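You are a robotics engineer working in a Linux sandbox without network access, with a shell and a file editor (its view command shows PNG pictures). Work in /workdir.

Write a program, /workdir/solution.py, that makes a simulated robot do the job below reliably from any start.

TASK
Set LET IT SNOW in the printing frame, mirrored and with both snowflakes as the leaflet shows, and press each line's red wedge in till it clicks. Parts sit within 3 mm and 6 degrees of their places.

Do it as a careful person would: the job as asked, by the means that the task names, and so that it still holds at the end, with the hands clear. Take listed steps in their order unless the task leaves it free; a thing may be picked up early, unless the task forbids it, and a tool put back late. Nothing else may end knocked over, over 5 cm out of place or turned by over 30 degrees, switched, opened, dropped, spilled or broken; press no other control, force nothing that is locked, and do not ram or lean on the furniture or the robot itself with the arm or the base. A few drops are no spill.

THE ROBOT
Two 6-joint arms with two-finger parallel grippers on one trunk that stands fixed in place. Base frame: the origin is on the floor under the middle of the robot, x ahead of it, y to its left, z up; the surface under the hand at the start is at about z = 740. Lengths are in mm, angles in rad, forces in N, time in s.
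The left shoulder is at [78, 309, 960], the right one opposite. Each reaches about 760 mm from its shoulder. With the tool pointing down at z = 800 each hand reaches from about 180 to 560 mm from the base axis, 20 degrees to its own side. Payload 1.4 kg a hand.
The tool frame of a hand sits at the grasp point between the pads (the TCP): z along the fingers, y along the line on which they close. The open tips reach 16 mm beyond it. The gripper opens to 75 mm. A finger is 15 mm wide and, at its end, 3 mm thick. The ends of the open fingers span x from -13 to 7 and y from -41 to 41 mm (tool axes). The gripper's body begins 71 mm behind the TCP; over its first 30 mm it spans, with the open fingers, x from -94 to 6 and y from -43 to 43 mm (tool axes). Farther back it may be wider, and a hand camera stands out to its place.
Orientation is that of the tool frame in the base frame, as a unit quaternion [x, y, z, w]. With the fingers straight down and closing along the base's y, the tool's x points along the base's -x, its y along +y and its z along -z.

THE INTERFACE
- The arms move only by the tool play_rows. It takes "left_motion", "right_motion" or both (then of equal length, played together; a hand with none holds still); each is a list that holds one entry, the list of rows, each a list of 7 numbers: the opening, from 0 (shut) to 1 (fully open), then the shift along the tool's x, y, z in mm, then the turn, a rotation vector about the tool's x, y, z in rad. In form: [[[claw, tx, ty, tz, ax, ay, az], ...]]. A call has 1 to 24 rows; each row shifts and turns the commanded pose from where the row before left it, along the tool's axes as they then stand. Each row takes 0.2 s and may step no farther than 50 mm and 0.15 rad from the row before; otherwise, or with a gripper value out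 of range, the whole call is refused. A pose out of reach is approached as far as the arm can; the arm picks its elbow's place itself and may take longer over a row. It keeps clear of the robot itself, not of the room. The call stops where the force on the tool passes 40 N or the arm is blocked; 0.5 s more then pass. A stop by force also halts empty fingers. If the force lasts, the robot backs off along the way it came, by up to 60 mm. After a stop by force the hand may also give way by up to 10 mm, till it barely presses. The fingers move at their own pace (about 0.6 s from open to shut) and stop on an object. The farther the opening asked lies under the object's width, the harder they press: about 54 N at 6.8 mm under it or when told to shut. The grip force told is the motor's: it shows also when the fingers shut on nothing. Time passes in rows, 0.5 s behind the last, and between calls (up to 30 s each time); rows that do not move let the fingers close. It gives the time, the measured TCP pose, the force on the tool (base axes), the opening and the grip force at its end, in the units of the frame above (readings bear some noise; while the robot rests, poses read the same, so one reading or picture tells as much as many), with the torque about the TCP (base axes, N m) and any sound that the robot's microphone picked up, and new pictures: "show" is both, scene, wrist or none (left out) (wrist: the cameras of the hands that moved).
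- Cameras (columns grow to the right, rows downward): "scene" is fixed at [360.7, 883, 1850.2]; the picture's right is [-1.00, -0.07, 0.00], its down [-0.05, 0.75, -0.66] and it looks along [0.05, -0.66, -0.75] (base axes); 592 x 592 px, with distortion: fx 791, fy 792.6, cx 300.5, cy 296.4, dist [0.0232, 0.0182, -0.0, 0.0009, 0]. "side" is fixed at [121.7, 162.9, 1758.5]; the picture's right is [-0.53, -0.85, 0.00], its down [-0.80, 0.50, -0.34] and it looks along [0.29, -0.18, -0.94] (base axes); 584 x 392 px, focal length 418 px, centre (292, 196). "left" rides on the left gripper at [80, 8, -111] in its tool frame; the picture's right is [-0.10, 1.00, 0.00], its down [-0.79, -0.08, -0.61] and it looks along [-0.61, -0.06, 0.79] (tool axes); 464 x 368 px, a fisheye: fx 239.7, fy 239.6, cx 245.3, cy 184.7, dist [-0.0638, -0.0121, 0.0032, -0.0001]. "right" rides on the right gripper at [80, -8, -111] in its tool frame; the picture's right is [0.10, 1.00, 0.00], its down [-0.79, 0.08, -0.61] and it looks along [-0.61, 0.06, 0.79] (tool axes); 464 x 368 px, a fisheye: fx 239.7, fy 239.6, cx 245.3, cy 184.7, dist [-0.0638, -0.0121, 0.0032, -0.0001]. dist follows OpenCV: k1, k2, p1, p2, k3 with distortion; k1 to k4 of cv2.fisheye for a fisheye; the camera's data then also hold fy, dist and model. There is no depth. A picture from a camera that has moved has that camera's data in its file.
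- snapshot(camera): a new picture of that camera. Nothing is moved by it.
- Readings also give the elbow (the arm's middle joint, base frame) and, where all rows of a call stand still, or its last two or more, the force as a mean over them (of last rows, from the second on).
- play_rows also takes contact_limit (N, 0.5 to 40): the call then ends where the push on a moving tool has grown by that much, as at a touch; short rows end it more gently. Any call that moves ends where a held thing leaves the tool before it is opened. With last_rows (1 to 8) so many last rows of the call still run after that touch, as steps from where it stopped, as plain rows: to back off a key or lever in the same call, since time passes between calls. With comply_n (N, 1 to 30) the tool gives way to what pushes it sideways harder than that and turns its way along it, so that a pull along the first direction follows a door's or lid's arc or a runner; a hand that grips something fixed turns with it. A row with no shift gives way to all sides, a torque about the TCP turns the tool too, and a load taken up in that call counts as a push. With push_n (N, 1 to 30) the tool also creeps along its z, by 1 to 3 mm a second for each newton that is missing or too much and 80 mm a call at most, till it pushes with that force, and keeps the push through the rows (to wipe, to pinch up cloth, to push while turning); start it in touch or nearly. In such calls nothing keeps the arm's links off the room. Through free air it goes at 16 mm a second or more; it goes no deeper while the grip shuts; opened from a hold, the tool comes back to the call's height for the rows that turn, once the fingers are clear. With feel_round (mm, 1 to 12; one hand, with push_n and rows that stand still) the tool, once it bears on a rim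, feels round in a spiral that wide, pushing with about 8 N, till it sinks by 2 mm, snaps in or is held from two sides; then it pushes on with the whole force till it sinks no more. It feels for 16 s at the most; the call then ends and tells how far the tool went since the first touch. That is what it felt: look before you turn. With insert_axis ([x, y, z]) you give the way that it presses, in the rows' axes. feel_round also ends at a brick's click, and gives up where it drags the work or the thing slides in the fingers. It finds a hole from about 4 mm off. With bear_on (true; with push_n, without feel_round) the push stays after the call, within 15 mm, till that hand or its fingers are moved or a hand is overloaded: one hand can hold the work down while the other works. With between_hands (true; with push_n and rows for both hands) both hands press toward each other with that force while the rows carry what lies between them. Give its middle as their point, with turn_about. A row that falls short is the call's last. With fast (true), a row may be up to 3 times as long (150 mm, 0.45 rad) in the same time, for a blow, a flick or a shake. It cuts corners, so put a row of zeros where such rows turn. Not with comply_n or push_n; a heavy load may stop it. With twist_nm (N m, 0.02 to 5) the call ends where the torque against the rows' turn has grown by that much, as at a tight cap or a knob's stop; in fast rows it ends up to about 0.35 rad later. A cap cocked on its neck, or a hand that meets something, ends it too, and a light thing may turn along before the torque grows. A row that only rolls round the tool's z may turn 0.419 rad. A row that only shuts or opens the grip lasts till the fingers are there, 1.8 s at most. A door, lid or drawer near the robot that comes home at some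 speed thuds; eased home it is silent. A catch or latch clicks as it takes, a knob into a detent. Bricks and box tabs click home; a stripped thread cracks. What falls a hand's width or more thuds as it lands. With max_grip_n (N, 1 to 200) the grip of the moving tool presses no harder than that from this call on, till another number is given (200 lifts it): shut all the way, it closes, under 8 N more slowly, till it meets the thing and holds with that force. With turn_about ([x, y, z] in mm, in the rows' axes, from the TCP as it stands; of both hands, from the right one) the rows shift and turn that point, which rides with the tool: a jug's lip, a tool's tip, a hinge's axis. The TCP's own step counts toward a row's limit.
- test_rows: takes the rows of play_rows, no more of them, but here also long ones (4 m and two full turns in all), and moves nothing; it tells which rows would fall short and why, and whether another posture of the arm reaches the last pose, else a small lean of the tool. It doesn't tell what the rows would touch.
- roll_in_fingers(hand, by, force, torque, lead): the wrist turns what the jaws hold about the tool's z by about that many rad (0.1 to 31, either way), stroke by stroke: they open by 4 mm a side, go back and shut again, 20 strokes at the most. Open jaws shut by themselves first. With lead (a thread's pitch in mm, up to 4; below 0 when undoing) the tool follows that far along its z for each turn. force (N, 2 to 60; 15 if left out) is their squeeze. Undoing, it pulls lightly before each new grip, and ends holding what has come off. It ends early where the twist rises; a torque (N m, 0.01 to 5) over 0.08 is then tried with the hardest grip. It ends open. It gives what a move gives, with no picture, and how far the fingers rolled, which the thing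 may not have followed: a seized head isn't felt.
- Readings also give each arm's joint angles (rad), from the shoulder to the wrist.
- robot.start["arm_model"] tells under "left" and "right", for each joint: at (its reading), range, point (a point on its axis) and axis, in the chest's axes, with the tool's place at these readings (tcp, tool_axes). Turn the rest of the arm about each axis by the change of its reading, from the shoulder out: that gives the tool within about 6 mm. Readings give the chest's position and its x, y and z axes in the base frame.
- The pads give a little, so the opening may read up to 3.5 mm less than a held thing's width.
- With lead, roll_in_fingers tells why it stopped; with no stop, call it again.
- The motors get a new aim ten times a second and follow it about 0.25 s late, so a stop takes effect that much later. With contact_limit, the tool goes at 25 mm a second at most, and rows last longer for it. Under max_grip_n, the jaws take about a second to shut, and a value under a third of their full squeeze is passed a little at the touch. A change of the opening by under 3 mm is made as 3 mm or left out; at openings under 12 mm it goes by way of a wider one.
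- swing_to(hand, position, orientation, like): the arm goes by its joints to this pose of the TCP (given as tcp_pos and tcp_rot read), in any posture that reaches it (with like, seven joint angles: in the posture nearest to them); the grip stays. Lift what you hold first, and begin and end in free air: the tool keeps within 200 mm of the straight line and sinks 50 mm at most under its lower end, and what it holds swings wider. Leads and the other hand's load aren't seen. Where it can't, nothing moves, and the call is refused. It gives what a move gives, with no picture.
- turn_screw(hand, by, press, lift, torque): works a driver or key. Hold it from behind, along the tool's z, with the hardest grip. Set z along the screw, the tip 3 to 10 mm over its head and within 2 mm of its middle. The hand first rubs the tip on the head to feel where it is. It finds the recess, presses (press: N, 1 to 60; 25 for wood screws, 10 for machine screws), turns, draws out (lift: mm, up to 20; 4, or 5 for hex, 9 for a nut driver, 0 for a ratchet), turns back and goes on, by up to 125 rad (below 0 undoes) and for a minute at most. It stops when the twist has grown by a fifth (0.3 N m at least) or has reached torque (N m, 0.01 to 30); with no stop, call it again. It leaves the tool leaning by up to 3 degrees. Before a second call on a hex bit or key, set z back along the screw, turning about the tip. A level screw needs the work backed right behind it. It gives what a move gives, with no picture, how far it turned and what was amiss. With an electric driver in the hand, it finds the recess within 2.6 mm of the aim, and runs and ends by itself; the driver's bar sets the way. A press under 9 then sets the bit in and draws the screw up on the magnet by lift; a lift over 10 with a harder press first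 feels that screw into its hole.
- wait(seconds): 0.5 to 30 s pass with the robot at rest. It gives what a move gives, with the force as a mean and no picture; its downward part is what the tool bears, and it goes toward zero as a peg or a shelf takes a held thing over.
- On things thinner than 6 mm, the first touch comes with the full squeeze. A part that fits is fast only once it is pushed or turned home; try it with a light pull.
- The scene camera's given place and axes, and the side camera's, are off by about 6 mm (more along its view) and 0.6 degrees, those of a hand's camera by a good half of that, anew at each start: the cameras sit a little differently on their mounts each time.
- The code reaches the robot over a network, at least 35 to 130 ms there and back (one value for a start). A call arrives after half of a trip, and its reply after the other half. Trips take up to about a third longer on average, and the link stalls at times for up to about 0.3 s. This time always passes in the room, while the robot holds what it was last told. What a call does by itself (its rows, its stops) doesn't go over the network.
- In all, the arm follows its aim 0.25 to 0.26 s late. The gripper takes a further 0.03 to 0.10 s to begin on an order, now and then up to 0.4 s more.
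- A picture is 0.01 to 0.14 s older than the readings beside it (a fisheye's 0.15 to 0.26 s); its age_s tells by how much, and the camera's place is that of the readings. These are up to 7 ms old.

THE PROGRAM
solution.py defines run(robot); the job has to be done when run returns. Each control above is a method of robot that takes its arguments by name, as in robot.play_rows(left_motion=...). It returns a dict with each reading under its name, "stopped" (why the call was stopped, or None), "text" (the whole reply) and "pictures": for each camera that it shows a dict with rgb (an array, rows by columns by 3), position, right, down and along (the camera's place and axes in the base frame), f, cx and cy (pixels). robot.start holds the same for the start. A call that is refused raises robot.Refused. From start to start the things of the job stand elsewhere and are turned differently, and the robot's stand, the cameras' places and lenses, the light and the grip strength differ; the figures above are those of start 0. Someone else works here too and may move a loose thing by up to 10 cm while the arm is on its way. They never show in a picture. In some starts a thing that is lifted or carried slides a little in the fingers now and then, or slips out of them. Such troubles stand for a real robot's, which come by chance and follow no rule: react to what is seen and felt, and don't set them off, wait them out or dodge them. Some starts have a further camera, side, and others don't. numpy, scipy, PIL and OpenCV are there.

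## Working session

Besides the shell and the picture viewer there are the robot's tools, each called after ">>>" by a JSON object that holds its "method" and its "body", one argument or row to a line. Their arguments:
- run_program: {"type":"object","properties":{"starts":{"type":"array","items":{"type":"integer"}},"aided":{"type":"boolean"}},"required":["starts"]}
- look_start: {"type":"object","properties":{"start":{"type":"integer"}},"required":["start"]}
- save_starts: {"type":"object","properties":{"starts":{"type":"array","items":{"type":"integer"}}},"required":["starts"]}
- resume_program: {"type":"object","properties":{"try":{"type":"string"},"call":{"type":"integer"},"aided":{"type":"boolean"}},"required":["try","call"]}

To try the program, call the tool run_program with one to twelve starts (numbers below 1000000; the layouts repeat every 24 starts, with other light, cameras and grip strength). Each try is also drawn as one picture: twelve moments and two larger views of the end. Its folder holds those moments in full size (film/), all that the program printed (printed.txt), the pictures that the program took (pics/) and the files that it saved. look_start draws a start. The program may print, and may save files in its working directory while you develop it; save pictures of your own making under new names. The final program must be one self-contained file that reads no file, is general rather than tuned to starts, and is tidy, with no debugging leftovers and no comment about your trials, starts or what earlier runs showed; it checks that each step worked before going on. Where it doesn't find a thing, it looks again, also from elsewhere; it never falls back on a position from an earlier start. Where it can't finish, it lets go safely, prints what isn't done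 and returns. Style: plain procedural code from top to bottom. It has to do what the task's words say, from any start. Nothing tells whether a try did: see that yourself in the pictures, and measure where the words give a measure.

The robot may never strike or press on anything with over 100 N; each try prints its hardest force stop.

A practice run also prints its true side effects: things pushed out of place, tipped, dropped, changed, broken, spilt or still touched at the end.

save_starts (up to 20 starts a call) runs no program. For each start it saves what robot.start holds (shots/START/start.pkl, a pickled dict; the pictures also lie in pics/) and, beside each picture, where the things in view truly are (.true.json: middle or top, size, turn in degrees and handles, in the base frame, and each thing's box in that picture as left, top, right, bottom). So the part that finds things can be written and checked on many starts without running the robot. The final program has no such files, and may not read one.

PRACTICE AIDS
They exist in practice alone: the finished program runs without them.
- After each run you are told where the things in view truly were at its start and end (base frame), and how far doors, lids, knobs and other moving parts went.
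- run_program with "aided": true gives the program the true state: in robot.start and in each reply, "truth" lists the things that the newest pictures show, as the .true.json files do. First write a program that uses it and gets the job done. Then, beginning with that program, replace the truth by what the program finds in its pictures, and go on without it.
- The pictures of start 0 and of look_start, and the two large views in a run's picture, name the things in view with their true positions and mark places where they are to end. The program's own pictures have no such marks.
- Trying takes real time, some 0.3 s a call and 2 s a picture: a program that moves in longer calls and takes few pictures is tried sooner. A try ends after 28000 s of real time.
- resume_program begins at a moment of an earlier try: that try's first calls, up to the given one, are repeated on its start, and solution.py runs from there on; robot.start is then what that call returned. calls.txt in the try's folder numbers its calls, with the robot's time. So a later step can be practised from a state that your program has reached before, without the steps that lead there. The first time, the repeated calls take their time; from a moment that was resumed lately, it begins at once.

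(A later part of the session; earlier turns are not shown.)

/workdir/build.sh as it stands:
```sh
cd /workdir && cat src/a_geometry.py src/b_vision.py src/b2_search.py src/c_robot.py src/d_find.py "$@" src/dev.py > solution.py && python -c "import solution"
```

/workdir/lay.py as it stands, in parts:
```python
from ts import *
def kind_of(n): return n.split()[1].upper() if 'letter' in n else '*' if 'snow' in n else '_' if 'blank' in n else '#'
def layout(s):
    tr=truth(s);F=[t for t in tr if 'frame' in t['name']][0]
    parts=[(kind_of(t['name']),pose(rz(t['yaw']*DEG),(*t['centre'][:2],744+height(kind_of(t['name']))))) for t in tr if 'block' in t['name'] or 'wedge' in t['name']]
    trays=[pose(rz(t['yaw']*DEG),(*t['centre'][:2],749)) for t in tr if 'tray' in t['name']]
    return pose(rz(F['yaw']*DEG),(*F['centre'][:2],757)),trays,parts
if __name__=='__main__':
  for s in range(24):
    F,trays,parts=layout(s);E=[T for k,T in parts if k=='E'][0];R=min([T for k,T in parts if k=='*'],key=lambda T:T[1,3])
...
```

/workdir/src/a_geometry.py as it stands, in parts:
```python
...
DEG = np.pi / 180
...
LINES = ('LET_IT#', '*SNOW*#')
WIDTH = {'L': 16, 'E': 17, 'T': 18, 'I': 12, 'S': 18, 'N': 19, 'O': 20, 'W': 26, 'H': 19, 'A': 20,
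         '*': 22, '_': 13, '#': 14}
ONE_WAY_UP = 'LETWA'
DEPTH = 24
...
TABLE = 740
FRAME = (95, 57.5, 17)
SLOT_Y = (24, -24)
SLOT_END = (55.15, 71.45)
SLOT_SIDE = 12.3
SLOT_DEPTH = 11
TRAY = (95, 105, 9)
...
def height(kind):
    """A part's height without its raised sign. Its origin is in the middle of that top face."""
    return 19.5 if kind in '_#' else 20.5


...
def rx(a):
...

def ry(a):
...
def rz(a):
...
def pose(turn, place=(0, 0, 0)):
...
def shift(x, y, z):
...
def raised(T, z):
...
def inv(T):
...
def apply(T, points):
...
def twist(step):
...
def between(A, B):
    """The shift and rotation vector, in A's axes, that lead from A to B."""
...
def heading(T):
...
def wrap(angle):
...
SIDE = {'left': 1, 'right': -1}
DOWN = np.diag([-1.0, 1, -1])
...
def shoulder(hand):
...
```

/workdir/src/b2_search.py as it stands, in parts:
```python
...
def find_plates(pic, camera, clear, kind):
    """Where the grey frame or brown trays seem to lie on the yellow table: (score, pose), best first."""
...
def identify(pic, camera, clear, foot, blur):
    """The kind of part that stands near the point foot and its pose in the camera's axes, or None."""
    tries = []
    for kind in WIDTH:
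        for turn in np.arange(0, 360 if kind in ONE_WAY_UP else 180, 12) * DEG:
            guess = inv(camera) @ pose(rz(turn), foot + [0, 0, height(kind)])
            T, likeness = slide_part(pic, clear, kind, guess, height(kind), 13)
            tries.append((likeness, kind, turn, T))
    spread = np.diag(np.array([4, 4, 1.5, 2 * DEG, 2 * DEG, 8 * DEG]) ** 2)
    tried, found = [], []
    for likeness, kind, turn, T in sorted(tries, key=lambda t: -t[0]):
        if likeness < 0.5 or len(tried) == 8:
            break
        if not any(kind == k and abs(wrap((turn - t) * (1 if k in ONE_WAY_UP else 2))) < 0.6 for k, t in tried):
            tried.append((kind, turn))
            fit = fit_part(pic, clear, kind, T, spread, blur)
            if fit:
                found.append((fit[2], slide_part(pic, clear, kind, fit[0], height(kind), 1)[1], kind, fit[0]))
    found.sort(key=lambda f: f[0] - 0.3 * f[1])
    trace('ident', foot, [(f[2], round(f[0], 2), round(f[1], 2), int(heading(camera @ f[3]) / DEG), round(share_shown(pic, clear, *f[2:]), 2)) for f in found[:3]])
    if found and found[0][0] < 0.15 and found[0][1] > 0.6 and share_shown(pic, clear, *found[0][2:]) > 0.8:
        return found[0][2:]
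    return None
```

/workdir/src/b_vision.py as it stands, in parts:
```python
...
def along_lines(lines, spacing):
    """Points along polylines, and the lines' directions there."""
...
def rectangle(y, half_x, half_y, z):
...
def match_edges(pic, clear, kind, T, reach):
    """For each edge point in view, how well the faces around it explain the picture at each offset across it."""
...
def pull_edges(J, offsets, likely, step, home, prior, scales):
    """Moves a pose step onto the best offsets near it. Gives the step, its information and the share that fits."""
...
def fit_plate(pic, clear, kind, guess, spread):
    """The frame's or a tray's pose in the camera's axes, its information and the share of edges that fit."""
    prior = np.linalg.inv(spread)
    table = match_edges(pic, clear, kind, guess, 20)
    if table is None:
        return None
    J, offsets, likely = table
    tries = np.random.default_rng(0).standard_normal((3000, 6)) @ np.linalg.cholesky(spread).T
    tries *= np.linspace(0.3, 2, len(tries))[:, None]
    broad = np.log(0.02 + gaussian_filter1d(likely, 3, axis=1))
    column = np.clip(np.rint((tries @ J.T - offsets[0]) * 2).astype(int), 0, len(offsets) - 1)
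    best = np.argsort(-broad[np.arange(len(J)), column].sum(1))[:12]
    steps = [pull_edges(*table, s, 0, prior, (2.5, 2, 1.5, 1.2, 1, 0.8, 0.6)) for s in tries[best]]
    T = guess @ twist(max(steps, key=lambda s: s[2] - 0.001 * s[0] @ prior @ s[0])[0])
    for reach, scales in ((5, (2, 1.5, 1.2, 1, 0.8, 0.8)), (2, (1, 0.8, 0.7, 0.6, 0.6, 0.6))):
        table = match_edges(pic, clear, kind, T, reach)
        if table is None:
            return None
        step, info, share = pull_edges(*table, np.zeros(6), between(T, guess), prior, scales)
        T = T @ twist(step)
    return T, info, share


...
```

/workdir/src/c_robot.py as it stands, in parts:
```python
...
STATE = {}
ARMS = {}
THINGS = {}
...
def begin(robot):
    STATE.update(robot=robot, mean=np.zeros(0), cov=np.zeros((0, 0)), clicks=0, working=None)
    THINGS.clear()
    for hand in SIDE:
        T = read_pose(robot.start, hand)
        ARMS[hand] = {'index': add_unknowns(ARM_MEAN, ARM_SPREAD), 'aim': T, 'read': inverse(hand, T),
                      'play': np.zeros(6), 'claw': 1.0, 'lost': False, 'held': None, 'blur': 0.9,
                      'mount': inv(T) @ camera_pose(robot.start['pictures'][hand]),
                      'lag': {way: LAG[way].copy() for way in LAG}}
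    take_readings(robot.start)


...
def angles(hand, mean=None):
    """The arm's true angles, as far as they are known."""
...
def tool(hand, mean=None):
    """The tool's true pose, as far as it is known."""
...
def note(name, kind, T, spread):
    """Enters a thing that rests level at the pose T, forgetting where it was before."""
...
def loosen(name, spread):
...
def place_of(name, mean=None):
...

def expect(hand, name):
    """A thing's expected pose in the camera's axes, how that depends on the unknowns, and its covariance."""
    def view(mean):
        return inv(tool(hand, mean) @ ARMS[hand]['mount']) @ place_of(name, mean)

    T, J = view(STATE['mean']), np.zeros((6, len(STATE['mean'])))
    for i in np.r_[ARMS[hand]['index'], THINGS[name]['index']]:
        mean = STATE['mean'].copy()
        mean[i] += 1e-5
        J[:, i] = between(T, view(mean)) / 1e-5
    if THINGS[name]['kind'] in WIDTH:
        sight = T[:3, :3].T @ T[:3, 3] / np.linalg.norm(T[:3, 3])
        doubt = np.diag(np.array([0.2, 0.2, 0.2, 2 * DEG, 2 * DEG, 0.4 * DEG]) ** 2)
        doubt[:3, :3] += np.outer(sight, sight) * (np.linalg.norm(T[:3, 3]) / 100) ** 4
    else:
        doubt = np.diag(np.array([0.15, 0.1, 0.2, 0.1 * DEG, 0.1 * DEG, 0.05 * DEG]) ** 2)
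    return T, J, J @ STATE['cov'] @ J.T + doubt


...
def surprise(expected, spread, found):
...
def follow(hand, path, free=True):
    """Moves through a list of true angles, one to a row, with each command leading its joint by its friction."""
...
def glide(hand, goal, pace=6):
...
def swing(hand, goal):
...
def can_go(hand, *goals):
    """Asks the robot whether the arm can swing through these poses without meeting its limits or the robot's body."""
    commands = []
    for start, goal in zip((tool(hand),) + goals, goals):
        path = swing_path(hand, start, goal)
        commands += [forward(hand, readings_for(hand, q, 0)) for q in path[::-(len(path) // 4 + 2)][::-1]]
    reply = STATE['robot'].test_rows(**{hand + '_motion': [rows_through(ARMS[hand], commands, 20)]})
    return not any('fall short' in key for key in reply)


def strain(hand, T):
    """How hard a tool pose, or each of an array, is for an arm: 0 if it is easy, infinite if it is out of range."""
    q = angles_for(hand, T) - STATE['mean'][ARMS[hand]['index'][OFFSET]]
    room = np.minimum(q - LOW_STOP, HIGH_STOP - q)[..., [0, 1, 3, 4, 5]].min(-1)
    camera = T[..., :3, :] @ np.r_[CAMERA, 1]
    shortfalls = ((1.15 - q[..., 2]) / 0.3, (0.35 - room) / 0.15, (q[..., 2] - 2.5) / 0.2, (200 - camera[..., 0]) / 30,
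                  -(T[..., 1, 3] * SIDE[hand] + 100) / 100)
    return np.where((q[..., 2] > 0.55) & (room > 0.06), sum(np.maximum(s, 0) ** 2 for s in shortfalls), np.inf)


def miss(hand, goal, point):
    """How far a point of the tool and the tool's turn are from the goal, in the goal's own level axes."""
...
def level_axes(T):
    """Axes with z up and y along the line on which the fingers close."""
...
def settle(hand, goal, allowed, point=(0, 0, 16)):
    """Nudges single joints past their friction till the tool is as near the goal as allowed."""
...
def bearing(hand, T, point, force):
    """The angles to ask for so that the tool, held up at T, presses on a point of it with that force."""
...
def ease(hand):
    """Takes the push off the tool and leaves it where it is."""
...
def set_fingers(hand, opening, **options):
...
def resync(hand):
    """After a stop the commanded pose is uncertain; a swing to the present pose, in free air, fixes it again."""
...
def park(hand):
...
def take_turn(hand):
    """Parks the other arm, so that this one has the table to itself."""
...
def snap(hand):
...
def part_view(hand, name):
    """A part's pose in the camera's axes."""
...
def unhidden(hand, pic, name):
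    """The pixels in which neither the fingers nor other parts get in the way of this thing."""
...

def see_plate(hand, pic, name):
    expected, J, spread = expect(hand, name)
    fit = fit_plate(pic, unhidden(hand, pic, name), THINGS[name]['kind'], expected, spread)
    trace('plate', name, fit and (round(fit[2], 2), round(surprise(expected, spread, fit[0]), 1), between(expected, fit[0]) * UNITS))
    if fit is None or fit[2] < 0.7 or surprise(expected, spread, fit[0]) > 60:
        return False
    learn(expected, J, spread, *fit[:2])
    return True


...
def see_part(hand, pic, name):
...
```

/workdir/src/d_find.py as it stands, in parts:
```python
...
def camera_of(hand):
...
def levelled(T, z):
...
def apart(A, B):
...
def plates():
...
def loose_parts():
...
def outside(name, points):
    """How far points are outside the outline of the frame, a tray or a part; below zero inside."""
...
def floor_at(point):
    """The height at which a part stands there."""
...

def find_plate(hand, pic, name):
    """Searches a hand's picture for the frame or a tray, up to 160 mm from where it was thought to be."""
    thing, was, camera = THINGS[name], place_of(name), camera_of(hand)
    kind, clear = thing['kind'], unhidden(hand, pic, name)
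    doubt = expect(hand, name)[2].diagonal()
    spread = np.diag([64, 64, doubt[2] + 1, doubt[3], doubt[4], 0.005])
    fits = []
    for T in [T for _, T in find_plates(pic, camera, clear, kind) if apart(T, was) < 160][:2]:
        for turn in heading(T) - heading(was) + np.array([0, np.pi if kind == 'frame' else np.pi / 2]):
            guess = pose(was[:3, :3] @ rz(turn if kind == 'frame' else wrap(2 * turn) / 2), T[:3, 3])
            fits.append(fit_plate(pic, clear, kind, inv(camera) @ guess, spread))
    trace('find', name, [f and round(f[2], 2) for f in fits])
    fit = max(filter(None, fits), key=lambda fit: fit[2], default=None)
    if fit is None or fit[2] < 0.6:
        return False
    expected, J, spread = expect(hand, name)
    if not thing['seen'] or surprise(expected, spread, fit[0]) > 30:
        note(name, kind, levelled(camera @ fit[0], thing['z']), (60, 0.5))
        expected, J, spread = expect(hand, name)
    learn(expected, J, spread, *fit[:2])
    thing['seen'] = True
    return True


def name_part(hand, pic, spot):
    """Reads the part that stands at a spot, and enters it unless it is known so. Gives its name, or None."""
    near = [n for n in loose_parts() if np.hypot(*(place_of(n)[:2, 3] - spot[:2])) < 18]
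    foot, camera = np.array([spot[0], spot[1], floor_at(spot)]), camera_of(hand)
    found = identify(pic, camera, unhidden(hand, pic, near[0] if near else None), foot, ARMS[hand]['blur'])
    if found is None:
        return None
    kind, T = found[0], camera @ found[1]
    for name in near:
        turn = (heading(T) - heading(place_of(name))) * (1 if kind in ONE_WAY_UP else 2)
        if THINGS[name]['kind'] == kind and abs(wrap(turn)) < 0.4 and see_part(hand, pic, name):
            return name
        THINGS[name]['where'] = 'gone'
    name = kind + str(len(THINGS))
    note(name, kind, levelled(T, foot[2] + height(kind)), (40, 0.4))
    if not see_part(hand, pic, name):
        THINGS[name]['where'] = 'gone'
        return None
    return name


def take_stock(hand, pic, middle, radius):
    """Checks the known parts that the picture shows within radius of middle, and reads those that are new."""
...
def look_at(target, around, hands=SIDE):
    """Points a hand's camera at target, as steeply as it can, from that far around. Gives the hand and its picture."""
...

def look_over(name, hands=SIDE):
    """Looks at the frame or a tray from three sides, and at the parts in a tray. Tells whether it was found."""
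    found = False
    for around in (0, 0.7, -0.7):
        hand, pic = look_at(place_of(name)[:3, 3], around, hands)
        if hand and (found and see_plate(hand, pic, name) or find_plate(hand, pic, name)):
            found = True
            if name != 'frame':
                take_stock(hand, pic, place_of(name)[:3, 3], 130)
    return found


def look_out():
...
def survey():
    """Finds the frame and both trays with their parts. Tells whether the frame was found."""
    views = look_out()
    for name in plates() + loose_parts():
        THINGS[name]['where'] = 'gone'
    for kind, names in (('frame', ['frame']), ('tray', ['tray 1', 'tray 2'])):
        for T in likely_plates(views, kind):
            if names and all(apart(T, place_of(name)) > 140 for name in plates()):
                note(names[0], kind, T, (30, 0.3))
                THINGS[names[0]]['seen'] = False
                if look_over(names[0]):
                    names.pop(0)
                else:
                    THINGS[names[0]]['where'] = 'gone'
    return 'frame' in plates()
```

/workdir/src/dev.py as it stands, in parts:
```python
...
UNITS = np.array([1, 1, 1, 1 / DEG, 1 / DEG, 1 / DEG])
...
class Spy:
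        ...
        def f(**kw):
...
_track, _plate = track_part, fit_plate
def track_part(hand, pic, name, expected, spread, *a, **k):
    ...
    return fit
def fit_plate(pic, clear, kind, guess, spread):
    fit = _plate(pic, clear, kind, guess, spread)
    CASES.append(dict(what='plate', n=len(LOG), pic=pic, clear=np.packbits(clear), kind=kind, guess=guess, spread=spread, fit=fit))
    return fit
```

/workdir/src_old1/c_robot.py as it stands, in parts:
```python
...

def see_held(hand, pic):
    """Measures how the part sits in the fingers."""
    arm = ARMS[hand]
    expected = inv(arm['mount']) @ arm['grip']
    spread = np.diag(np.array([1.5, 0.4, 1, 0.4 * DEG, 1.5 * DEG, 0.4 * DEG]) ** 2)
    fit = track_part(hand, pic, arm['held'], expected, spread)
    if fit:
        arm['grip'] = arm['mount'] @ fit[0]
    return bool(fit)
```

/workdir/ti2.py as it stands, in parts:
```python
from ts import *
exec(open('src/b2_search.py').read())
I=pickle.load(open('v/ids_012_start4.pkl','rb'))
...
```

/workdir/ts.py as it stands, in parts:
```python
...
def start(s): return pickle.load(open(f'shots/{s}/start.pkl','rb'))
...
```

```bash
cd /workdir && python - <<'E'
s=open('src/b2_search.py').read()
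s=s.replace("found[0][1] > 0.6 and","found[0][1] > 0.64 and")
open('src/b2_search.py','w').write(s)

s=open('src/d_find.py').read()
a=s.index('def find_plate(');b=s.index('def name_part(')
s=s[:a]+'''def find_plate(hand, pic, name):
    """Searches a hand's picture for the frame or a tray, up to 160 mm from where it was thought to be."""
    thing, was, camera = THINGS[name], place_of(name), camera_of(hand)
    kind, clear = thing['kind'], unhidden(hand, pic, name)
    doubt = expect(hand, name)[2].diagonal()
    spread = np.diag([64, 64, doubt[2] + 1, doubt[3], doubt[4], 0.005])
    fits = [fit_plate(pic, clear, kind, inv(camera) @ was, spread)] if thing['seen'] else []
    if not any(fit and fit[2] > 0.8 for fit in fits):
        for T in [T for _, T in find_plates(pic, camera, clear, kind) if apart(T, was) < 160][:2]:
            turn = wrap(2 * (heading(T) - heading(was))) / 2
            other = turn + np.pi if kind == 'frame' else turn - np.copysign(np.pi / 2, turn)
            for t in (turn,) if thing['seen'] and kind == 'frame' else (turn, other):
                fits.append(fit_plate(pic, clear, kind, inv(camera) @ pose(was[:3, :3] @ rz(t), T[:3, 3]), spread))
    fit = max(filter(None, fits), key=lambda fit: fit[2], default=None)
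    expected, J, spread = expect(hand, name)
    trace('find', name, [f and round(f[2], 2) for f in fits], fit and (round(surprise(expected, spread, fit[0]), 1), between(expected, fit[0]) * UNITS))
    if fit is None or fit[2] < 0.65:
        return False
    if not thing['seen'] or surprise(expected, spread, fit[0]) > 50:
        note(name, kind, levelled(camera @ fit[0], thing['z']), (60, 0.5))
        expected, J, spread = expect(hand, name)
    thing['seen'] = True
    return see_plate(hand, pic, name, fit[0])


'''+s[b:]
s=s.replace("""        expected, J, spread = expect(hand, name)
    thing['seen'] = True""","""    thing['seen'] = True""")
s=s.replace("""                if look_over(names[0]):
                    names.pop(0)
                else:
                    THINGS[names[0]]['where'] = 'gone'
    return 'frame' in plates()""","""                if look_over(names[0]):
                    names.pop(0)
                else:
                    THINGS[names[0]]['where'] = 'gone'
        if 'frame' not in plates():
            return False
    return True""")
s=s.replace('''def look_over(name, hands=SIDE):
    """Looks at the frame or a tray from three sides, and at the parts in a tray. Tells whether it was found."""
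    found = False
    for around in (0, 0.7, -0.7):
        hand, pic = look_at(place_of(name)[:3, 3], around, hands)
        if hand and (found and see_plate(hand, pic, name) or find_plate(hand, pic, name)):
            found = True
            if name != 'frame':
                take_stock(hand, pic, place_of(name)[:3, 3], 130)
    return found
''','''def look_over(name, hands=SIDE):
    """Looks at the frame or a tray from three sides, and at the parts in a tray. Tells whether it was found."""
    found = False
    for around in (0, 0.7, -0.7):
        hand, pic = look_at(place_of(name)[:3, 3], around, hands)
        if hand and find_plate(hand, pic, name):
            found = True
            ARMS[hand]['tuned'] = True
            if name != 'frame':
                take_stock(hand, pic, place_of(name)[:3, 3], 130)
    return found
''').replace("            ARMS[hand]['tuned'] = True\n","")
s=s.replace("""        if 'frame' not in plates():
            return False
    return True""","""        if 'frame' not in plates():
            return False
    for hand in sorted(SIDE, key=lambda hand: hand != STATE['working']):
        if np.linalg.norm(place_of('frame')[:3, 3] - shoulder(hand)) < 690 and hand not in THINGS['frame']['seen']:
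            look_over('frame', [hand])
    return True""")
s=s.replace("THINGS[names[0]]['seen'] = False","THINGS[names[0]]['seen'] = set()").replace("    thing['seen'] = True\n","    thing['seen'].add(hand)\n")
open('src/d_find.py','w').write(s)

s=open('src/b_vision.py').read()
s=s.replace('def fit_plate(pic, clear, kind, guess, spread):','def fit_plate(pic, clear, kind, guess, spread, start=None):')
s=s.replace("""    prior = np.linalg.inv(spread)
    table = match_edges(pic, clear, kind, guess, 20)
    if table is None:
        return None
    J, offsets, likely = table
    tries = np.random.default_rng(0).standard_normal((3000, 6)) @ np.linalg.cholesky(spread).T
    tries *= np.linspace(0.3, 2, len(tries))[:, None]
    broad = np.log(0.02 + gaussian_filter1d(likely, 3, axis=1))
    column = np.clip(np.rint((tries @ J.T - offsets[0]) * 2).astype(int), 0, len(offsets) - 1)
    best = np.argsort(-broad[np.arange(len(J)), column].sum(1))[:12]
    steps = [pull_edges(*table, s, 0, prior, (2.5, 2, 1.5, 1.2, 1, 0.8, 0.6)) for s in tries[best]]
    T = guess @ twist(max(steps, key=lambda s: s[2] - 0.001 * s[0] @ prior @ s[0])[0])
""","""    prior, T = np.linalg.inv(spread), start
    if start is None:
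        table = match_edges(pic, clear, kind, guess, 20)
        if table is None:
            return None
        J, offsets, likely = table
        tries = np.random.default_rng(0).standard_normal((3000, 6)) @ np.linalg.cholesky(spread).T
        tries *= np.linspace(0.3, 2, len(tries))[:, None]
        broad = np.log(0.02 + gaussian_filter1d(likely, 3, axis=1))
        column = np.clip(np.rint((tries @ J.T - offsets[0]) * 2).astype(int), 0, len(offsets) - 1)
        best = np.argsort(-broad[np.arange(len(J)), column].sum(1))[:12]
        steps = [pull_edges(*table, s, 0, prior, (2.5, 2, 1.5, 1.2, 1, 0.8, 0.6)) for s in tries[best]]
        T = guess @ twist(max(steps, key=lambda s: s[2] - 0.001 * s[0] @ prior @ s[0])[0])
""")
open('src/b_vision.py','w').write(s)

s=open('src/c_robot.py').read()
s=s.replace('def see_plate(hand, pic, name):','def see_plate(hand, pic, name, start=None):').replace("THINGS[name]['kind'], expected, spread)\n    trace('plate'","THINGS[name]['kind'], expected, spread, start)\n    trace('plate'")
s=s.replace("fit[2] < 0.7 or surprise","fit[2] < 0.65 or surprise")
s=s.replace("'held': None, 'blur': 0.9,","'held': None, 'barred': [], 'blur': 0.9,")
s=s.replace('''    return not any('fall short' in key for key in reply)
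''','''    if any('fall short' in key for key in reply):
        ARMS[hand]['barred'].append(goals[-1])
        return False
    return True
''')
s=s.replace('''    return np.where((q[..., 2] > 0.55) & (room > 0.06), sum(np.maximum(s, 0) ** 2 for s in shortfalls), np.inf)
''','''    possible = (q[..., 2] > 0.55) & (room > 0.06)
    for B in ARMS[hand]['barred']:
        possible &= np.linalg.norm((T - B)[..., :3, :] * [100, 100, 100, 1], axis=(-2, -1)) > 27
    return np.where(possible, sum(np.maximum(s, 0) ** 2 for s in shortfalls), np.inf)
''')
s+='''

def see_held(hand, pic):
    """Checks how the part sits in the fingers, and takes a clear change as a slide. Tells whether it slid."""
    arm = ARMS[hand]
    expected = inv(arm['mount']) @ arm['grip']
    axes = np.kron(np.eye(2), arm['grip'][:3, :3].T)
    spread = axes @ np.diag(np.array([3, 0.5, 3, 0.5 * DEG, 6 * DEG, 0.5 * DEG]) ** 2) @ axes.T
    fit = track_part(hand, pic, arm['held'], expected, spread)
    if fit is None or surprise(expected, part_doubt(expected) + spread / 16, fit[0]) < 12:
        return False
    trace('SLID', between(expected, fit[0]) * UNITS)
    arm['grip'] = arm['mount'] @ fit[0]
    return True
'''
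s=s.replace('''        sight = T[:3, :3].T @ T[:3, 3] / np.linalg.norm(T[:3, 3])
        doubt = np.diag(np.array([0.2, 0.2, 0.2, 2 * DEG, 2 * DEG, 0.4 * DEG]) ** 2)
        doubt[:3, :3] += np.outer(sight, sight) * (np.linalg.norm(T[:3, 3]) / 100) ** 4
''','''        doubt = part_doubt(T)
''')
s=s.replace('''def expect(hand, name):''','''def part_doubt(T):
    """The covariance of what a fit gets wrong of a part at T in the camera's axes, mostly along the line of sight."""
    sight = T[:3, :3].T @ T[:3, 3] / np.linalg.norm(T[:3, 3])
    doubt = np.diag(np.array([0.2, 0.2, 0.2, 2 * DEG, 2 * DEG, 0.4 * DEG]) ** 2)
    doubt[:3, :3] += np.outer(sight, sight) * (np.linalg.norm(T[:3, 3]) / 100) ** 4
    return doubt


def expect(hand, name):''')
open('src/c_robot.py','w').write(s)
s=open('src/dev.py').read()
s=s.replace("def fit_plate(pic, clear, kind, guess, spread):\n    fit = _plate(pic, clear, kind, guess, spread)","def fit_plate(pic, clear, kind, guess, spread, start=None):\n    fit = _plate(pic, clear, kind, guess, spread, start)")
open('src/dev.py','w').write(s)
E
cat > src/e_plan.py <<'E'


# ---------------------------------------------------------------- planning

# A part enters its slot leaning by LEAN, so that one lower edge dips in first and can be swept to the slot's wall.
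LEAN = 8 * DEG
HOVER = 45
REGRASP = 3
FINGER = along_lines([[(7, 0, -30), (7, 0, 16), (-6, 0, 16), (-13, 0, 6), (-43, 0, -30)]], 1)[0]


def grasp(quarters, tilt):
    """The tool's pose in a part's axes, with the fingertips 8.5 mm under its top face."""
    R = rz(quarters * np.pi / 2) @ ry(-tilt) @ DOWN
    return pose(R, (*-(R @ [0, 0, 11])[:2], -8.5 - (FINGER @ R[2]).min()))


GRASPS = np.array([grasp(quarters, tilt * DEG) for quarters in range(4) for tilt in (-12, 0, 10, 19, 27, 34, 40)])


def tilt_cost(grasps):
    return (grasps[:, 2, 0] / 0.42) ** 2


def opening_for(kind, G):
    return (DEPTH if abs(G[1, 1]) > 0.7 else WIDTH[kind]) + 19


def seat_of(line, place):
    """A part's pose in the frame's axes when its line is packed."""
    signs = LINES[line]
    x = SLOT_END[line] - sum(WIDTH[kind] for kind in signs[:place]) - WIDTH[signs[place]] / 2
    return shift(x, SLOT_Y[line], height(signs[place]) - SLOT_DEPTH)


def low_edge(seat, side):
    return shift(seat[0, 3], seat[1, 3] + side * DEPTH / 2, -SLOT_DEPTH)


def slot_pose(seat, side, along, gap, rise, lean):
    """A part's pose with its low edge that far along from its seat, off the wall on that side and over the floor."""
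    edge = low_edge(seat, side)
    return shift(along, side * (SLOT_SIDE - DEPTH / 2 - gap), rise) @ edge @ pose(rx(-side * lean)) @ inv(edge) @ seat


def overhang(kind, seat, G):
    """How far the fingers stand out from a part toward the part that is set before it."""
    outline = apply(pose(seat[:3, :3]) @ G, FINGER)
    return outline[outline[:, 2] < 1.5, 0].max(initial=-99) - WIDTH[kind] / 2


def reach_costs(hand, places, grasps):
    T = places[:, None] @ grasps
    return np.maximum(strain(hand, T), strain(hand, raised(T, HOVER)))


def seat_costs(hand, kind, seat, grasps):
    """The ways into a seat, as (pose, side to lean to), and the cost of each with each grasp."""
    frame = place_of('frame')
    seats = [seat] if kind in ONE_WAY_UP else [seat, seat @ pose(rz(np.pi))]
    ways, costs = [(S, side) for S in seats for side in (1, -1)], []
    for S, side in ways:
        places = frame @ np.array([S, slot_pose(S, side, 0, 4.5, 10, LEAN)])
        over = np.array([max(overhang(kind, S, G), 0) for G in grasps])
        away = side * (apply(inv(frame), shoulder(hand))[1] - S[1, 3]) < 0
        cost = reach_costs(hand, places, grasps).max(0) + tilt_cost(grasps) + 0.15 * over + 0.1 * away
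        costs.append(np.where(abs(grasps[:, 1, 1]) > 0.9, cost, np.inf))
    return ways, np.array(costs)


def resting_places(name):
    """Poses on free, flat spots in and between the trays at which a part can be put down, and how tight each is."""
    corners = np.vstack([apply(place_of(n), rectangle(0, *(FRAME if n == 'frame' else TRAY)[:2], 0)) for n in plates()])
    hull = cv2.convexHull(np.float32(corners[:, :2]))
    spots = np.array([(x, y, TABLE) for x in np.arange(*np.sort(corners[:, 0])[[0, -1]], 22)
                      for y in np.arange(*np.sort(corners[:, 1])[[0, -1]], 22)
                      if cv2.pointPolygonTest(hull, (x, y), True) > 24] + [(*place_of(name)[:2, 3], TABLE)])
    room = outside('frame', spots) - 45
    for other in plates() + loose_parts():
        if THINGS[other]['kind'] == 'tray':
            room = np.minimum(room, 2 * (abs(outside(other, spots)) - 24))
        elif other not in (name, 'frame'):
            room = np.minimum(room, outside(other, spots) - 38)
    top = height(THINGS[name]['kind'])
    places = [(pose(rz(turn), (*spot[:2], floor_at(spot) + top)), 0.05 * max(15 - free, 0))
              for spot, free in zip(spots[room > 0], room[room > 0]) for turn in np.arange(24) * 15 * DEG]
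    return np.reshape([T for T, _ in places], (-1, 4, 4)), np.array([cost for _, cost in places])


def detours(name, seat):
    """The resting places of a part, and what it costs to take it from each to its seat."""
    places, tight = resting_places(name)
    costs = [reach_costs(hand, places, GRASPS) + tilt_cost(GRASPS)
             + seat_costs(hand, THINGS[name]['kind'], seat, GRASPS)[1].min(0) for hand in SIDE]
    return places, np.min(costs, (0, 2)) + tight + REGRASP


def crowding(name, G):
    """The cost of what stands near the open fingers at this grasp."""
    half = opening_for(THINGS[name]['kind'], G) / 2
    points = np.vstack([FINGER + np.outer(half + thick, [0, side, 0])
                        for side in (-1, 1) for thick in (0 * FINGER[:, 2], 6 - FINGER[:, 2] / 5.5)])
    points = apply(place_of(name) @ G, points)
    room = min(outside(other, points[points[:, 2] < THINGS[other]['z'] + 4]).min(initial=99)
               for other in loose_parts() + ['frame'] if other != name)
    return (max(7 - room, 0) / 2) ** 2 if room > 1 else np.inf


def best_pick(name, seat):
    """The cheapest way to start a loose part toward its seat: (cost, hand, grasp)."""
    kind, options = THINGS[name]['kind'], []
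    places, onward = detours(name, seat)
    crowded = np.array([crowding(name, G) for G in GRASPS])
    for hand in SIDE:
        ways, direct = seat_costs(hand, kind, seat, GRASPS)
        detour = (reach_costs(hand, places, GRASPS) + onward[:, None]).min(0, initial=np.inf)
        costs = reach_costs(hand, place_of(name)[None], GRASPS)[0] + tilt_cost(GRASPS) + crowded
        costs += np.minimum(direct.min(0), detour) + 0.3 * (hand != STATE['working'])
        i = costs.argmin()
        G, S = GRASPS[i], ways[direct[:, i].argmin()][0]
        if direct[:, i].min() <= detour[i] and seat[0, 3] + WIDTH[kind] / 2 < SLOT_END[int(seat[1, 3] < 0)] - 1:
            G = shift(-S[0, 0] * np.clip(overhang(kind, S, G) + 2, 0, 3.5), 0, 0) @ G
        options.append((costs[i], hand, G))
    return min(options, key=lambda option: option[0])


def best_delivery(hand, seat):
    """Where the held part goes next: (cost, pose in the frame, side to lean to) or (cost, resting place, 0)."""
    name, G = ARMS[hand]['held'], inv(ARMS[hand]['grip'])[None]
    ways, direct = seat_costs(hand, THINGS[name]['kind'], seat, G)
    places, onward = detours(name, seat)
    costs = reach_costs(hand, places, G)[:, 0] + np.minimum(onward, 99)
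    costs += np.linalg.norm(places[:, :3, 3] - tool(hand)[:3, 3], axis=1) / 2000
    options = [(cost, *way) for cost, way in zip(direct[:, 0], ways)] + [(*rest, 0) for rest in zip(costs, places)]
    return min(options, key=lambda option: option[0])
E
cat > tp.py <<'E'
import os;os.environ['OMP_NUM_THREADS']='1'
import sys,time
exec(''.join(open(f'src/{f}.py').read() for f in ('a_geometry','b_vision','b2_search','c_robot','d_find','e_plan')))
import lay
def trace(*a): pass
def setup(s):
    class R: start=lay.start(s)
    begin(R);F,trays,parts=lay.layout(s)
    note('frame','frame',F,(1,.01))
    E=[T for k,T in parts if k=='E'][0];Rr=min([T for k,T in parts if k=='*'],key=lambda T:T[1,3])
    for n,T in (('tray 1',E),('tray 2',Rr)): note(n,'tray',levelled(T,749),(1,.01))
    for k,T in parts: note(k+str(len(THINGS)),k,T,(1,.01))
if __name__=='__main__':
  for s in map(int,sys.argv[1:]) if sys.argv[1:] else range(24):
    setup(s);out=[];t0=time.time()
    for line in (0,1):
        for place,kind in enumerate(LINES[line]):
            seat=seat_of(line,place);txt=''
            for leg in range(3):
                (cost,hand,G),name=min([(best_pick(n,seat),n) for n in loose_parts() if THINGS[n]['kind']==kind],key=lambda o:o[0][0])
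                if leg==0: txt=f'{kind}{cost:.0f}'
                if cost==np.inf: THINGS[name]['where']='gone';break
                txt+=hand[0].upper()+(f'{np.arcsin(-G[2,0])/DEG:.0f}' if abs(G[2,0])>.01 else '')+('x' if abs(G[1,1])<.5 else '')
                STATE['working']=hand;ARMS[hand].update(held=name,grip=inv(G));THINGS[name]['where']='held'
                c,T,side=best_delivery(hand,seat);ARMS[hand]['held']=None
                if side: THINGS[name].update(where='set',seat=T);break
                note(name,kind,T,(1,.01))
            out.append(txt)
    print(s,' '.join(out),f'{time.time()-t0:.0f}s',flush=True)
E
python tp.py 0 1 2 3 4 5 6 7 8 9 10 11 > v/p1.txt & python tp.py 12 13 14 15 16 17 18 19 20 21 22 23 > v/p2.txt; wait; cat v/p1.txt v/p2.txt
```

```text
0 L6L40 E4L27 T6RL27 _3L27 I3L19 T4R34 #2L19 *6L40 S6R40 N5L34 O4R34 W3L27 *3R27 #2R19 7s
1 L7R19xR27 E7L19xL27 T2R19 _3L19 I4L34 T1R10 #2L10 *4R19 S6R34xR19 N5L34 O1R10 W4L34 *6L34xR #5R27xR10 11s
2 L0R E0L T0R _0L I0L T0R #0R *0R S0R N0L O0R W3LL *0L10 #0L10 9s
3 L3R19 E2L19 T2R19 _1L10 I1L10 T1R10 #1R10 *1R10 S1R10 N2L19 O1R10 W1L10 *0L10 #1L10 8s
4 L1R10 Einf T0R10 _4R34 Iinf T0R10 #1R10 *1R19 S1R10 Ninf O0R10 Winf *4R34 #7R40 5s
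5 L4RxL E0L10 T2R19 _1L10 I2L19 T1R10 #1R10 *2L-12 S5R34 N3L-12 O3R27 W6LxR27 *2R19 #5LR19 6s
6 L0R E0L T0R _1L10 I1L10 T1R10 #0R10 *0R S0R N0L O0R W3LxL *0L10 #0L10 8s
7 L1R10 E0L T1R10 _1L10 I1L10 T2R19 #1L10 *0L S1R10 N0L O1L10 W3LxL *3R27 #4RxL10 8s
8 L10R19xL40 E8L10xL40 T7RL34 _4L34 I3L27 T6R27 #3L19 *7R40 S9R34xR34 N5L40 O3R27 W4L34 *3L27 #7R27xR19 12s
9 L5R19xL E0L T1R10 _0L I2L19 T1R #0L *0L S6R27xL N0L O3R19 W4L19L *2R19 #5R19xR10 16s
10 L6R34 E3L-12 T4R27 _2L-12 I2L19 T2R19 #1L *5R40 S6R34 N7LR34 O3R27 W7L19R27 *5L-12 #3R19 7s
11 L0R E4R34 T0R _2R19 Iinf T1R10 #0R *0R S0R Ninf O0R W5R40xR *2R19 #4R34 7s
12 L3R-12 E1L10 T2R-12 _2L19 I2L19 T1R-12 #1R-12 *2L19 S5RL19 N2L19 O6RxL27 W7LxL34 *8RxL34 #6L40 8s
13 L0R Einf T1R-12 _4R27 Iinf T4R-12R #0R *0R S0R Ninf O0R Winf *6R40xR #6R40 12s
14 L3RxL E0L T3L27 _0L I1L10 T3RxL #0L *0L S4RL N0L O2L19 W1L *2R19 #1R10 6s
15 L7RR27 E3L T3R19 _1L10 I5L34 T2R10 #2R10 *2L19 S6R40 N4L27 O5R34 W9L34L27 *3R27 #5L34 7s
16 L2R19 E5LR19 T2R19 _3R27 I7LxR27 T6R27 #4R34 *1R19 S2R19 N5L34 O4R27 W8L10R34 *6R40 #7R40 7s
17 L1R E0L T0R _0L I0L T0R #0R *1R-12 S0R N0L O0R W3LL *0L #0L 11s
18 L3R E2L T2R10 _1L10 I1L10 T1R-12 #0R *0R S0R10 N1L10 O1R W0L *0L #1L10 6s
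19 L0R E1L10 T0R _1R10 I2L19 T0R #0R *0R S0R N0L O0R W4LR *1R19 #2R19 4s
20 L1R10 E4LR10 T4RR10 _5LR10 I5LR19 T4RR19 #3R27 *0R S0R10 N1L O1R10 W1L *2L-12 #3L-12 10s
21 L2R19 E1L10 T1R10 _1L10 I1L10 T1R10 #1R10 *0R10 S0R10 N2L19 O1R10 W1L10 *0L10 #1L10 9s
22 Linf Einf Tinf _7L40 I6L40 T8RL40 #4L34 *inf Sinf Ninf O9L40 W5L40 *8R-12L34 #9R27xL34 13s
23 L0R E1L10 T0R _1L10 I1L10 T0R #0R *0R S0R N0L O0R W4LxL10 *0L10 #1L10 8s
```

```bash
cd /workdir && cat > src/f_job.py <<'E'


# ---------------------------------------------------------------- the job

def let_go(hand, opening):
    ease(hand)
    set_fingers(hand, opening)
    ARMS[hand]['held'] = None
    glide(hand, raised(tool(hand), HOVER), 8)


def pick(hand, name, G):
    """Takes a loose part with the grasp G. Tells whether it is held; one that isn't where it was is marked gone."""
    arm, kind = ARMS[hand], THINGS[name]['kind']
    arm['claw'] = opening_for(kind, G) / 75
    swing(hand, raised(place_of(name) @ G, HOVER))
    pic = snap(hand)
    for plate in plates():
        if plate != 'frame' and outside(plate, place_of(name)[:3, 3]) < 0:
            see_plate(hand, pic, plate)
    if not see_part(hand, pic, name):
        THINGS[name]['where'] = 'gone'
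        return False
    glide(hand, raised(place_of(name) @ G, 20), 8)
    allowed = np.array([1.5, 2, 1.1, 2 * DEG, 2.5 * DEG, 2.5 * DEG])
    for attempt in range(5):
        if not see_part(hand, snap(hand), name):
            glide(hand, raised(tool(hand), HOVER), 8)
            THINGS[name]['where'] = 'gone'
            return False
        off = miss(hand, place_of(name) @ G, (0, 0, 16))
        trace('pick off', off * UNITS)
        if (abs(off) < (1.2 + 0.2 * attempt) * allowed).all():
            break
        if attempt == 0:
            glide(hand, place_of(name) @ G, 4)
        settle(hand, place_of(name) @ G, allowed)
    held = inv(place_of(name)) @ tool(hand)
    quarters = pose(rz(np.round(heading(level_axes4(G)) / (np.pi / 2)) * np.pi / 2))
    held = inv(quarters) @ held
    arm['grip'] = inv(quarters @ pose(ry(np.arctan2(held[2, 0], -held[0, 0])) @ DOWN, held[:3, 3] * [1, 0, 1]))
    set_fingers(hand, 0, max_grip_n=40)
    trace('width', arm['opening'], between(inv(G), arm['grip']) * UNITS)
    if abs(arm['opening'] + 1 - (opening_for(kind, G) - 19)) > 3:
        let_go(hand, opening_for(kind, G))
        return False
    arm['held'], THINGS[name]['where'] = name, 'held'
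    glide(hand, raised(tool(hand), HOVER), 8)
    return True


def level_axes4(G):
    return pose(level_axes(G))


def set_down(hand, T):
    """Puts the held part down at a resting place, unless a look from above shows that something has changed."""
    arm, name = ARMS[hand], ARMS[hand]['held']
    kind, before = THINGS[name]['kind'], set(loose_parts())
    swing(hand, raised(T, HOVER) @ inv(arm['grip']))
    pic = snap(hand)
    slid = see_held(hand, pic)
    for plate in plates():
        if outside(plate, T[:3, 3]) < 70:
            see_plate(hand, pic, plate)
    take_stock(hand, pic, T[:3, 3], 70)
    if slid or set(loose_parts()) - before:
        return
    goal, foot = T @ inv(arm['grip']), apply(arm['grip'], (0, 0, -height(kind)))
    glide(hand, raised(goal, 6))
    for push in (1.5, 3, 4.5):
        follow(hand, [bearing(hand, raised(goal, 6 - 6 * share), foot, [0, 0, -push * share])
                      for share in np.linspace(0 if push < 2 else 0.9, 1, 5)[1:]], False)
        trace('put', arm['force'], between(T, tool(hand) @ arm['grip']) * UNITS)
        if (tool(hand) @ arm['grip'])[2, 3] < T[2, 3] + 1.5:
            break
    note(name, kind, levelled(tool(hand) @ arm['grip'], T[2, 3]), (2, 0.05))
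    let_go(hand, opening_for(kind, inv(arm['grip'])))
    if not see_part(hand, snap(hand), name):
        THINGS[name]['where'] = 'gone'


def set_parts(line):
    return [name for name, thing in THINGS.items() if thing['where'] == 'set' and thing['seat'][1, 3] * SLOT_Y[line] > 0]


def free_end(line):
    """Where along its slot the parts of a line that are set so far end."""
    return min([THINGS[n]['seat'][0, 3] - WIDTH[THINGS[n]['kind']] / 2 for n in set_parts(line)] + [SLOT_END[line]])


def insert(hand, line, seat, side):
    """Sets the held part in its seat: leans it, dips its low edge into the slot, sweeps that to the wall, rights
    the part, lowers it and slides it up to its neighbour. Where a step fails, the part stays in the hand."""
    arm, name = ARMS[hand], ARMS[hand]['held']
    kind, edge = THINGS[name]['kind'], low_edge(seat, side)[:3, 3]
    over = overhang(kind, seat, inv(arm['grip'])) if set_parts(line) else -9
    first, last = free_end(line) - WIDTH[kind] / 2 - max(over, 0), WIDTH[kind] / 2 - SLOT_END[line]
    entry = max(first - 6, (first + last) / 2) - seat[0, 3]
    point = apply(arm['grip'] @ inv(seat), edge)

    def goal(*stage):
        return place_of('frame') @ slot_pose(seat, side, *stage) @ inv(arm['grip'])

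    def edge_now():
        along, across, rise = apply(inv(place_of('frame')) @ tool(hand), point) - edge
        trace('edge', np.array([along, 0.3 - side * across, rise]), Rotation.from_matrix((inv(place_of('frame')) @ tool(hand) @ arm['grip'] @ inv(seat))[:3, :3]).as_rotvec() / DEG * [-side, 1, 1], 'F', place_of('frame')[:3, :3].T @ arm['force'] * [-1, -side, 1])
        return along, -side * across, rise

    def press(start, *legs):
        """Moves through stages of (along, gap, rise, lean) and a push (along, to the wall, down), in so many rows."""
        path = []
        for rows, *end in legs:
            for stage in np.linspace(start, end, rows + 1)[1:]:
                push = place_of('frame')[:3, :3] @ (stage[4:] * [1, side, -1])
                path.append(bearing(hand, goal(*stage[:4]), point, push))
            start = end
        follow(hand, path, False)
        return start

    swing(hand, goal(entry, 4.5, HOVER + 10, LEAN))
    pic, was = snap(hand), place_of('frame')
    if not find_plate(hand, pic, 'frame'):
        if not look_over('frame', [hand]):
            survey()
        return
    trace('insert', kind, 'over', round(over, 1), 'entry', round(entry, 1), 'tilt', round(np.arcsin(-arm['grip'][0, 2]) / DEG), angles(hand))
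    if see_held(hand, pic) or apart(was, place_of('frame')) > 20:
        return
    glide(hand, goal(entry, 4.5, 28, LEAN), 8)
    see_plate(hand, snap(hand), 'frame')
    glide(hand, goal(entry, 4.5, 15, LEAN), 4)
    allowed = np.array([1.1 if kind == '#' else 1.6, 1.5, 2, 1.5 * DEG, 2 * DEG, 0.7 * DEG])
    for attempt in range(4):
        settle(hand, goal(entry, 4.5, 15, LEAN), allowed, point)
        pic = snap(hand)
        sure = see_plate(hand, pic, 'frame') and not see_held(hand, pic)
        edge_now()
        if not sure or (abs(miss(hand, goal(entry, 4.5, 15, LEAN), point)) < (1.3 + 0.2 * attempt) * allowed).all():
            break
    else:
        sure = False
    if sure:
        stage = press((entry, 4.5, 15, LEAN, 0, 0, 0), (5, entry, 4.5, 8, LEAN, 0, 0, 1.5))
        sure = edge_now()[2] < 10.2
    if sure:
        stage = press(stage, (5, entry, 0, 7.5, LEAN, 0, 3, 1.5), (7, entry, 0, 4.5, 2 * DEG, 0, 2, 2),
                      (4, entry, 0, 0, 0, 0, 0.5, 3))
        sure = see_plate(hand, snap(hand), 'frame') and edge_now()[2] < (8 if kind == '#' else 3.5)
    if not sure:
        trace('RETRY')
        ease(hand)
        glide(hand, raised(tool(hand), HOVER), 6)
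        return
    if kind == '#':
        clicks = STATE['clicks']
        for push in (8, 14, 20, 26, 33):
            stage = press(stage, (4, entry, 0, 0, 0, 0, 0, push))
            edge_now()
            if STATE['clicks'] > clicks:
                break
        press(stage, (4, entry, 0, 0, 0, 0, 0, 2))
    else:
        end = (0, 0.3, 1.5, 0, 2.5, 0, 0) if over < -0.5 else (-over - 2, 0.3, 1.5, 0, 0, 0, 0)
        press(stage, (2, entry, 0.3, 1.5, 0, 0, 0, 0), (5, *end))
    along = min(edge_now()[0], 0)
    end = seat[0, 3] + along + WIDTH[kind] / 2
    for other in sorted(set_parts(line), key=lambda n: THINGS[n]['seat'][0, 3]):
        half = WIDTH[THINGS[other]['kind']] / 2
        THINGS[other]['seat'][0, 3] = max(THINGS[other]['seat'][0, 3], end + half)
        end = THINGS[other]['seat'][0, 3] + half
    THINGS[name].update(where='set', seat=shift(along, 0, 0) @ seat)
    let_go(hand, 42)
    loosen('frame', (0.3, 0.002))
    see_set(hand, snap(hand), name)


def see_set(hand, pic, name):
    """Checks that a part stands in its slot, and measures how far along."""
    if not see_plate(hand, pic, 'frame'):
        return False
    expected = part_view(hand, name)
    fit = track_part(hand, pic, name, expected, np.diag(np.array([3, 0.4, 0.4, DEG, DEG, DEG]) ** 2))
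    if fit:
        THINGS[name]['seat'] = THINGS[name]['seat'] @ shift(between(expected, fit[0])[0], 0, 0)
    return bool(fit)


def search(middle):
    """Looks for parts around a place, from several sides."""
    for around in (0, 0.8, -0.8):
        hand, pic = look_at(np.array([middle[0], middle[1], TABLE + 10]), around)
        if hand:
            for name in plates():
                if outside(name, middle) < 60:
                    find_plate(hand, pic, name)
            take_stock(hand, pic, middle, 170)


def recover():
    """After a stop: rises clear, and finds out whether the part is still held."""
    hand = STATE['working']
    arm = ARMS[hand]
    dropped_at = tool(hand)[:3, 3]
    try:
        glide(hand, raised(tool(hand), 50), 10)
    except InterruptedError:
        pass
    resync(hand)
    if arm['held'] and arm['opening'] < 8:
        THINGS[arm['held']]['where'], arm['held'] = 'gone', None
        search(dropped_at)


def set_part(line, place):
    """Brings a part of the right kind into a place of a line. Tells whether it is there."""
    kind, seat, surveys = LINES[line][place], seat_of(line, place), 0
    for _ in range(24):
        if len(set_parts(line)) > place:
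            return True
        if 'frame' not in plates():
            return False
        try:
            hand = STATE['working']
            if ARMS[hand]['held']:
                cost, T, side = best_delivery(hand, seat)
                goal = (place_of('frame') @ T if side else T) @ inv(ARMS[hand]['grip'])
                trace('--- deliver', round(cost, 1), side, goal[:3, 3])
                if cost == np.inf:
                    return False
                if not can_go(hand, raised(goal, HOVER), goal):
                    continue
                if side:
                    insert(hand, line, T, side)
                else:
                    set_down(hand, T)
                continue
            options = [(*best_pick(name, seat), name) for name in loose_parts() if THINGS[name]['kind'] == kind]
            cost, hand, G, name = min(options, key=lambda option: option[0], default=(np.inf, None, None, None))
            trace('===== pick', kind, name, hand, round(cost, 1))
            if cost < np.inf:
                take_turn(hand)
                goal = place_of(name) @ G
                if can_go(hand, raised(goal, HOVER), goal) and not pick(hand, name, G):
                    search(goal[:3, 3])
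            elif surveys < 1:
                surveys += 1
                survey()
            else:
                return False
        except InterruptedError as stop:
            trace('STOP', stop)
            recover()
    return len(set_parts(line)) > place


def run(robot):
    begin(robot)
    survey()
    for n, t in THINGS.items():
        if t['where'] == 'loose': trace('HAVE', n, place_of(n)[:3, 3], int(heading(place_of(n)) / DEG))
    for line, signs in enumerate(LINES):
        for place, kind in enumerate(signs):
            if not set_part(line, place):
                print(f'Not done: line {line + 1} from place {place + 1} on.')
                park(STATE['working'])
                return
    park(STATE['working'])
E
cat > build.sh <<'E'
cd /workdir && cat src/a_geometry.py src/b_vision.py src/b2_search.py src/c_robot.py src/d_find.py src/e_plan.py src/f_job.py "$@" src/dev.py > solution.py && python -c "import solution"
E
bash build.sh && python - <<'E'
from solution import *
for G in GRASPS[[1,3,8,12,17,24]]:
    held=twist(np.array([0.5,1,.3,.01,.02,.03]))@G
    quarters = pose(rz(np.round(heading(level_axes4(G)) / (np.pi / 2)) * np.pi / 2))
    held = inv(quarters) @ held
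    g = inv(quarters @ pose(ry(np.arctan2(held[2, 0], -held[0, 0])) @ DOWN, held[:3, 3] * [1, 0, 1]))
    print(between(inv(G),g)*UNITS)
E
```

```text
[-0.5   0.   -0.31  0.   -1.14  0.  ]
[-0.5   0.   -0.31  0.   -1.13  0.  ]
[-0.   -1.01 -0.29 -0.59  0.    0.  ]
[-0.   -1.01 -0.29 -0.59  0.   -0.  ]
[-0.49  0.   -0.31 -0.   -1.15  0.  ]
[-0.   -1.01 -0.29 -0.58  0.   -0.  ]
```

>>> {"method": "run_program", "body": {
  "starts": [2]
}}

```text
start 2: the program ran to its end; ended at 1527 s after 596 calls; force stops 0; side effects: none; picture: runs/013_start2/film.png
truly, at the start (base frame, mm): printing frame middle [356.0, 23.0, 748.0], turned 143.0 degrees; letter l block middle [454.0, -167.0, 756.0], turned -98.0 degrees; letter e block middle [420.0, 280.0, 756.0], turned 75.0 degrees; letter t block middle [380.0, -273.0, 756.0], turned -95.0 degrees; blank space block middle [345.0, 240.0, 754.0], turned -101.0 degrees; letter i block middle [496.0, 319.0, 756.0], turned -11.0 degrees; letter t block middle [385.0, -217.0, 756.0], turned -93.0 degrees; snowflake block middle [407.0, 225.0, 756.0], turned -105.0 degrees; letter s block middle [513.0, -229.0, 756.0], turned 82.0 degrees; letter n block middle [433.0, 334.0, 756.0], turned -106.0 degrees; letter o block middle [391.0, -161.0, 756.0], turned -97.0 degrees; letter w block middle [483.0, 265.0, 756.0], turned -13.0 degrees; snowflake block middle [449.0, -223.0, 756.0], turned -93.0 degrees; locking wedge middle [507.0, -285.0, 754.0], turned -96.0 degrees; locking wedge middle [358.0, 295.0, 754.0], turned -104.0 degrees; shallow type tray middle [449.0, -223.0, 744.0], turned -96.0 degrees
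truly, at the end (base frame, mm): printing frame middle [286.0, 74.0, 748.0], turned 107.0 degrees; letter l block middle [250.0, 112.0, 758.0], turned 107.0 degrees; letter e block middle [255.0, 96.0, 758.0], turned 107.0 degrees; letter t block middle [260.0, 79.0, 758.0], turned 107.0 degrees; blank space block middle [264.0, 64.0, 756.0], turned 107.0 degrees; letter i block middle [268.0, 52.0, 758.0], turned -73.0 degrees; letter t block middle [273.0, 37.0, 758.0], turned 107.0 degrees; snowflake block middle [323.0, 37.0, 758.0], turned 107.0 degrees; letter s block middle [297.0, 119.0, 758.0], turned 107.0 degrees; letter n block middle [303.0, 102.0, 758.0], turned 107.0 degrees; letter o block middle [308.0, 83.0, 758.0], turned 107.0 degrees; letter w block middle [315.0, 60.0, 758.0], turned 106.0 degrees; snowflake block middle [292.0, 139.0, 758.0], turned 107.0 degrees; locking wedge middle [277.0, 21.0, 756.0], turned 106.0 degrees; locking wedge middle [328.0, 20.0, 756.0], turned 107.0 degrees; shallow type tray middle [420.0, 280.0, 744.0], turned -104.0 degrees
Not done: line 2 from place 7 on.
calls 596 cpu 665
```

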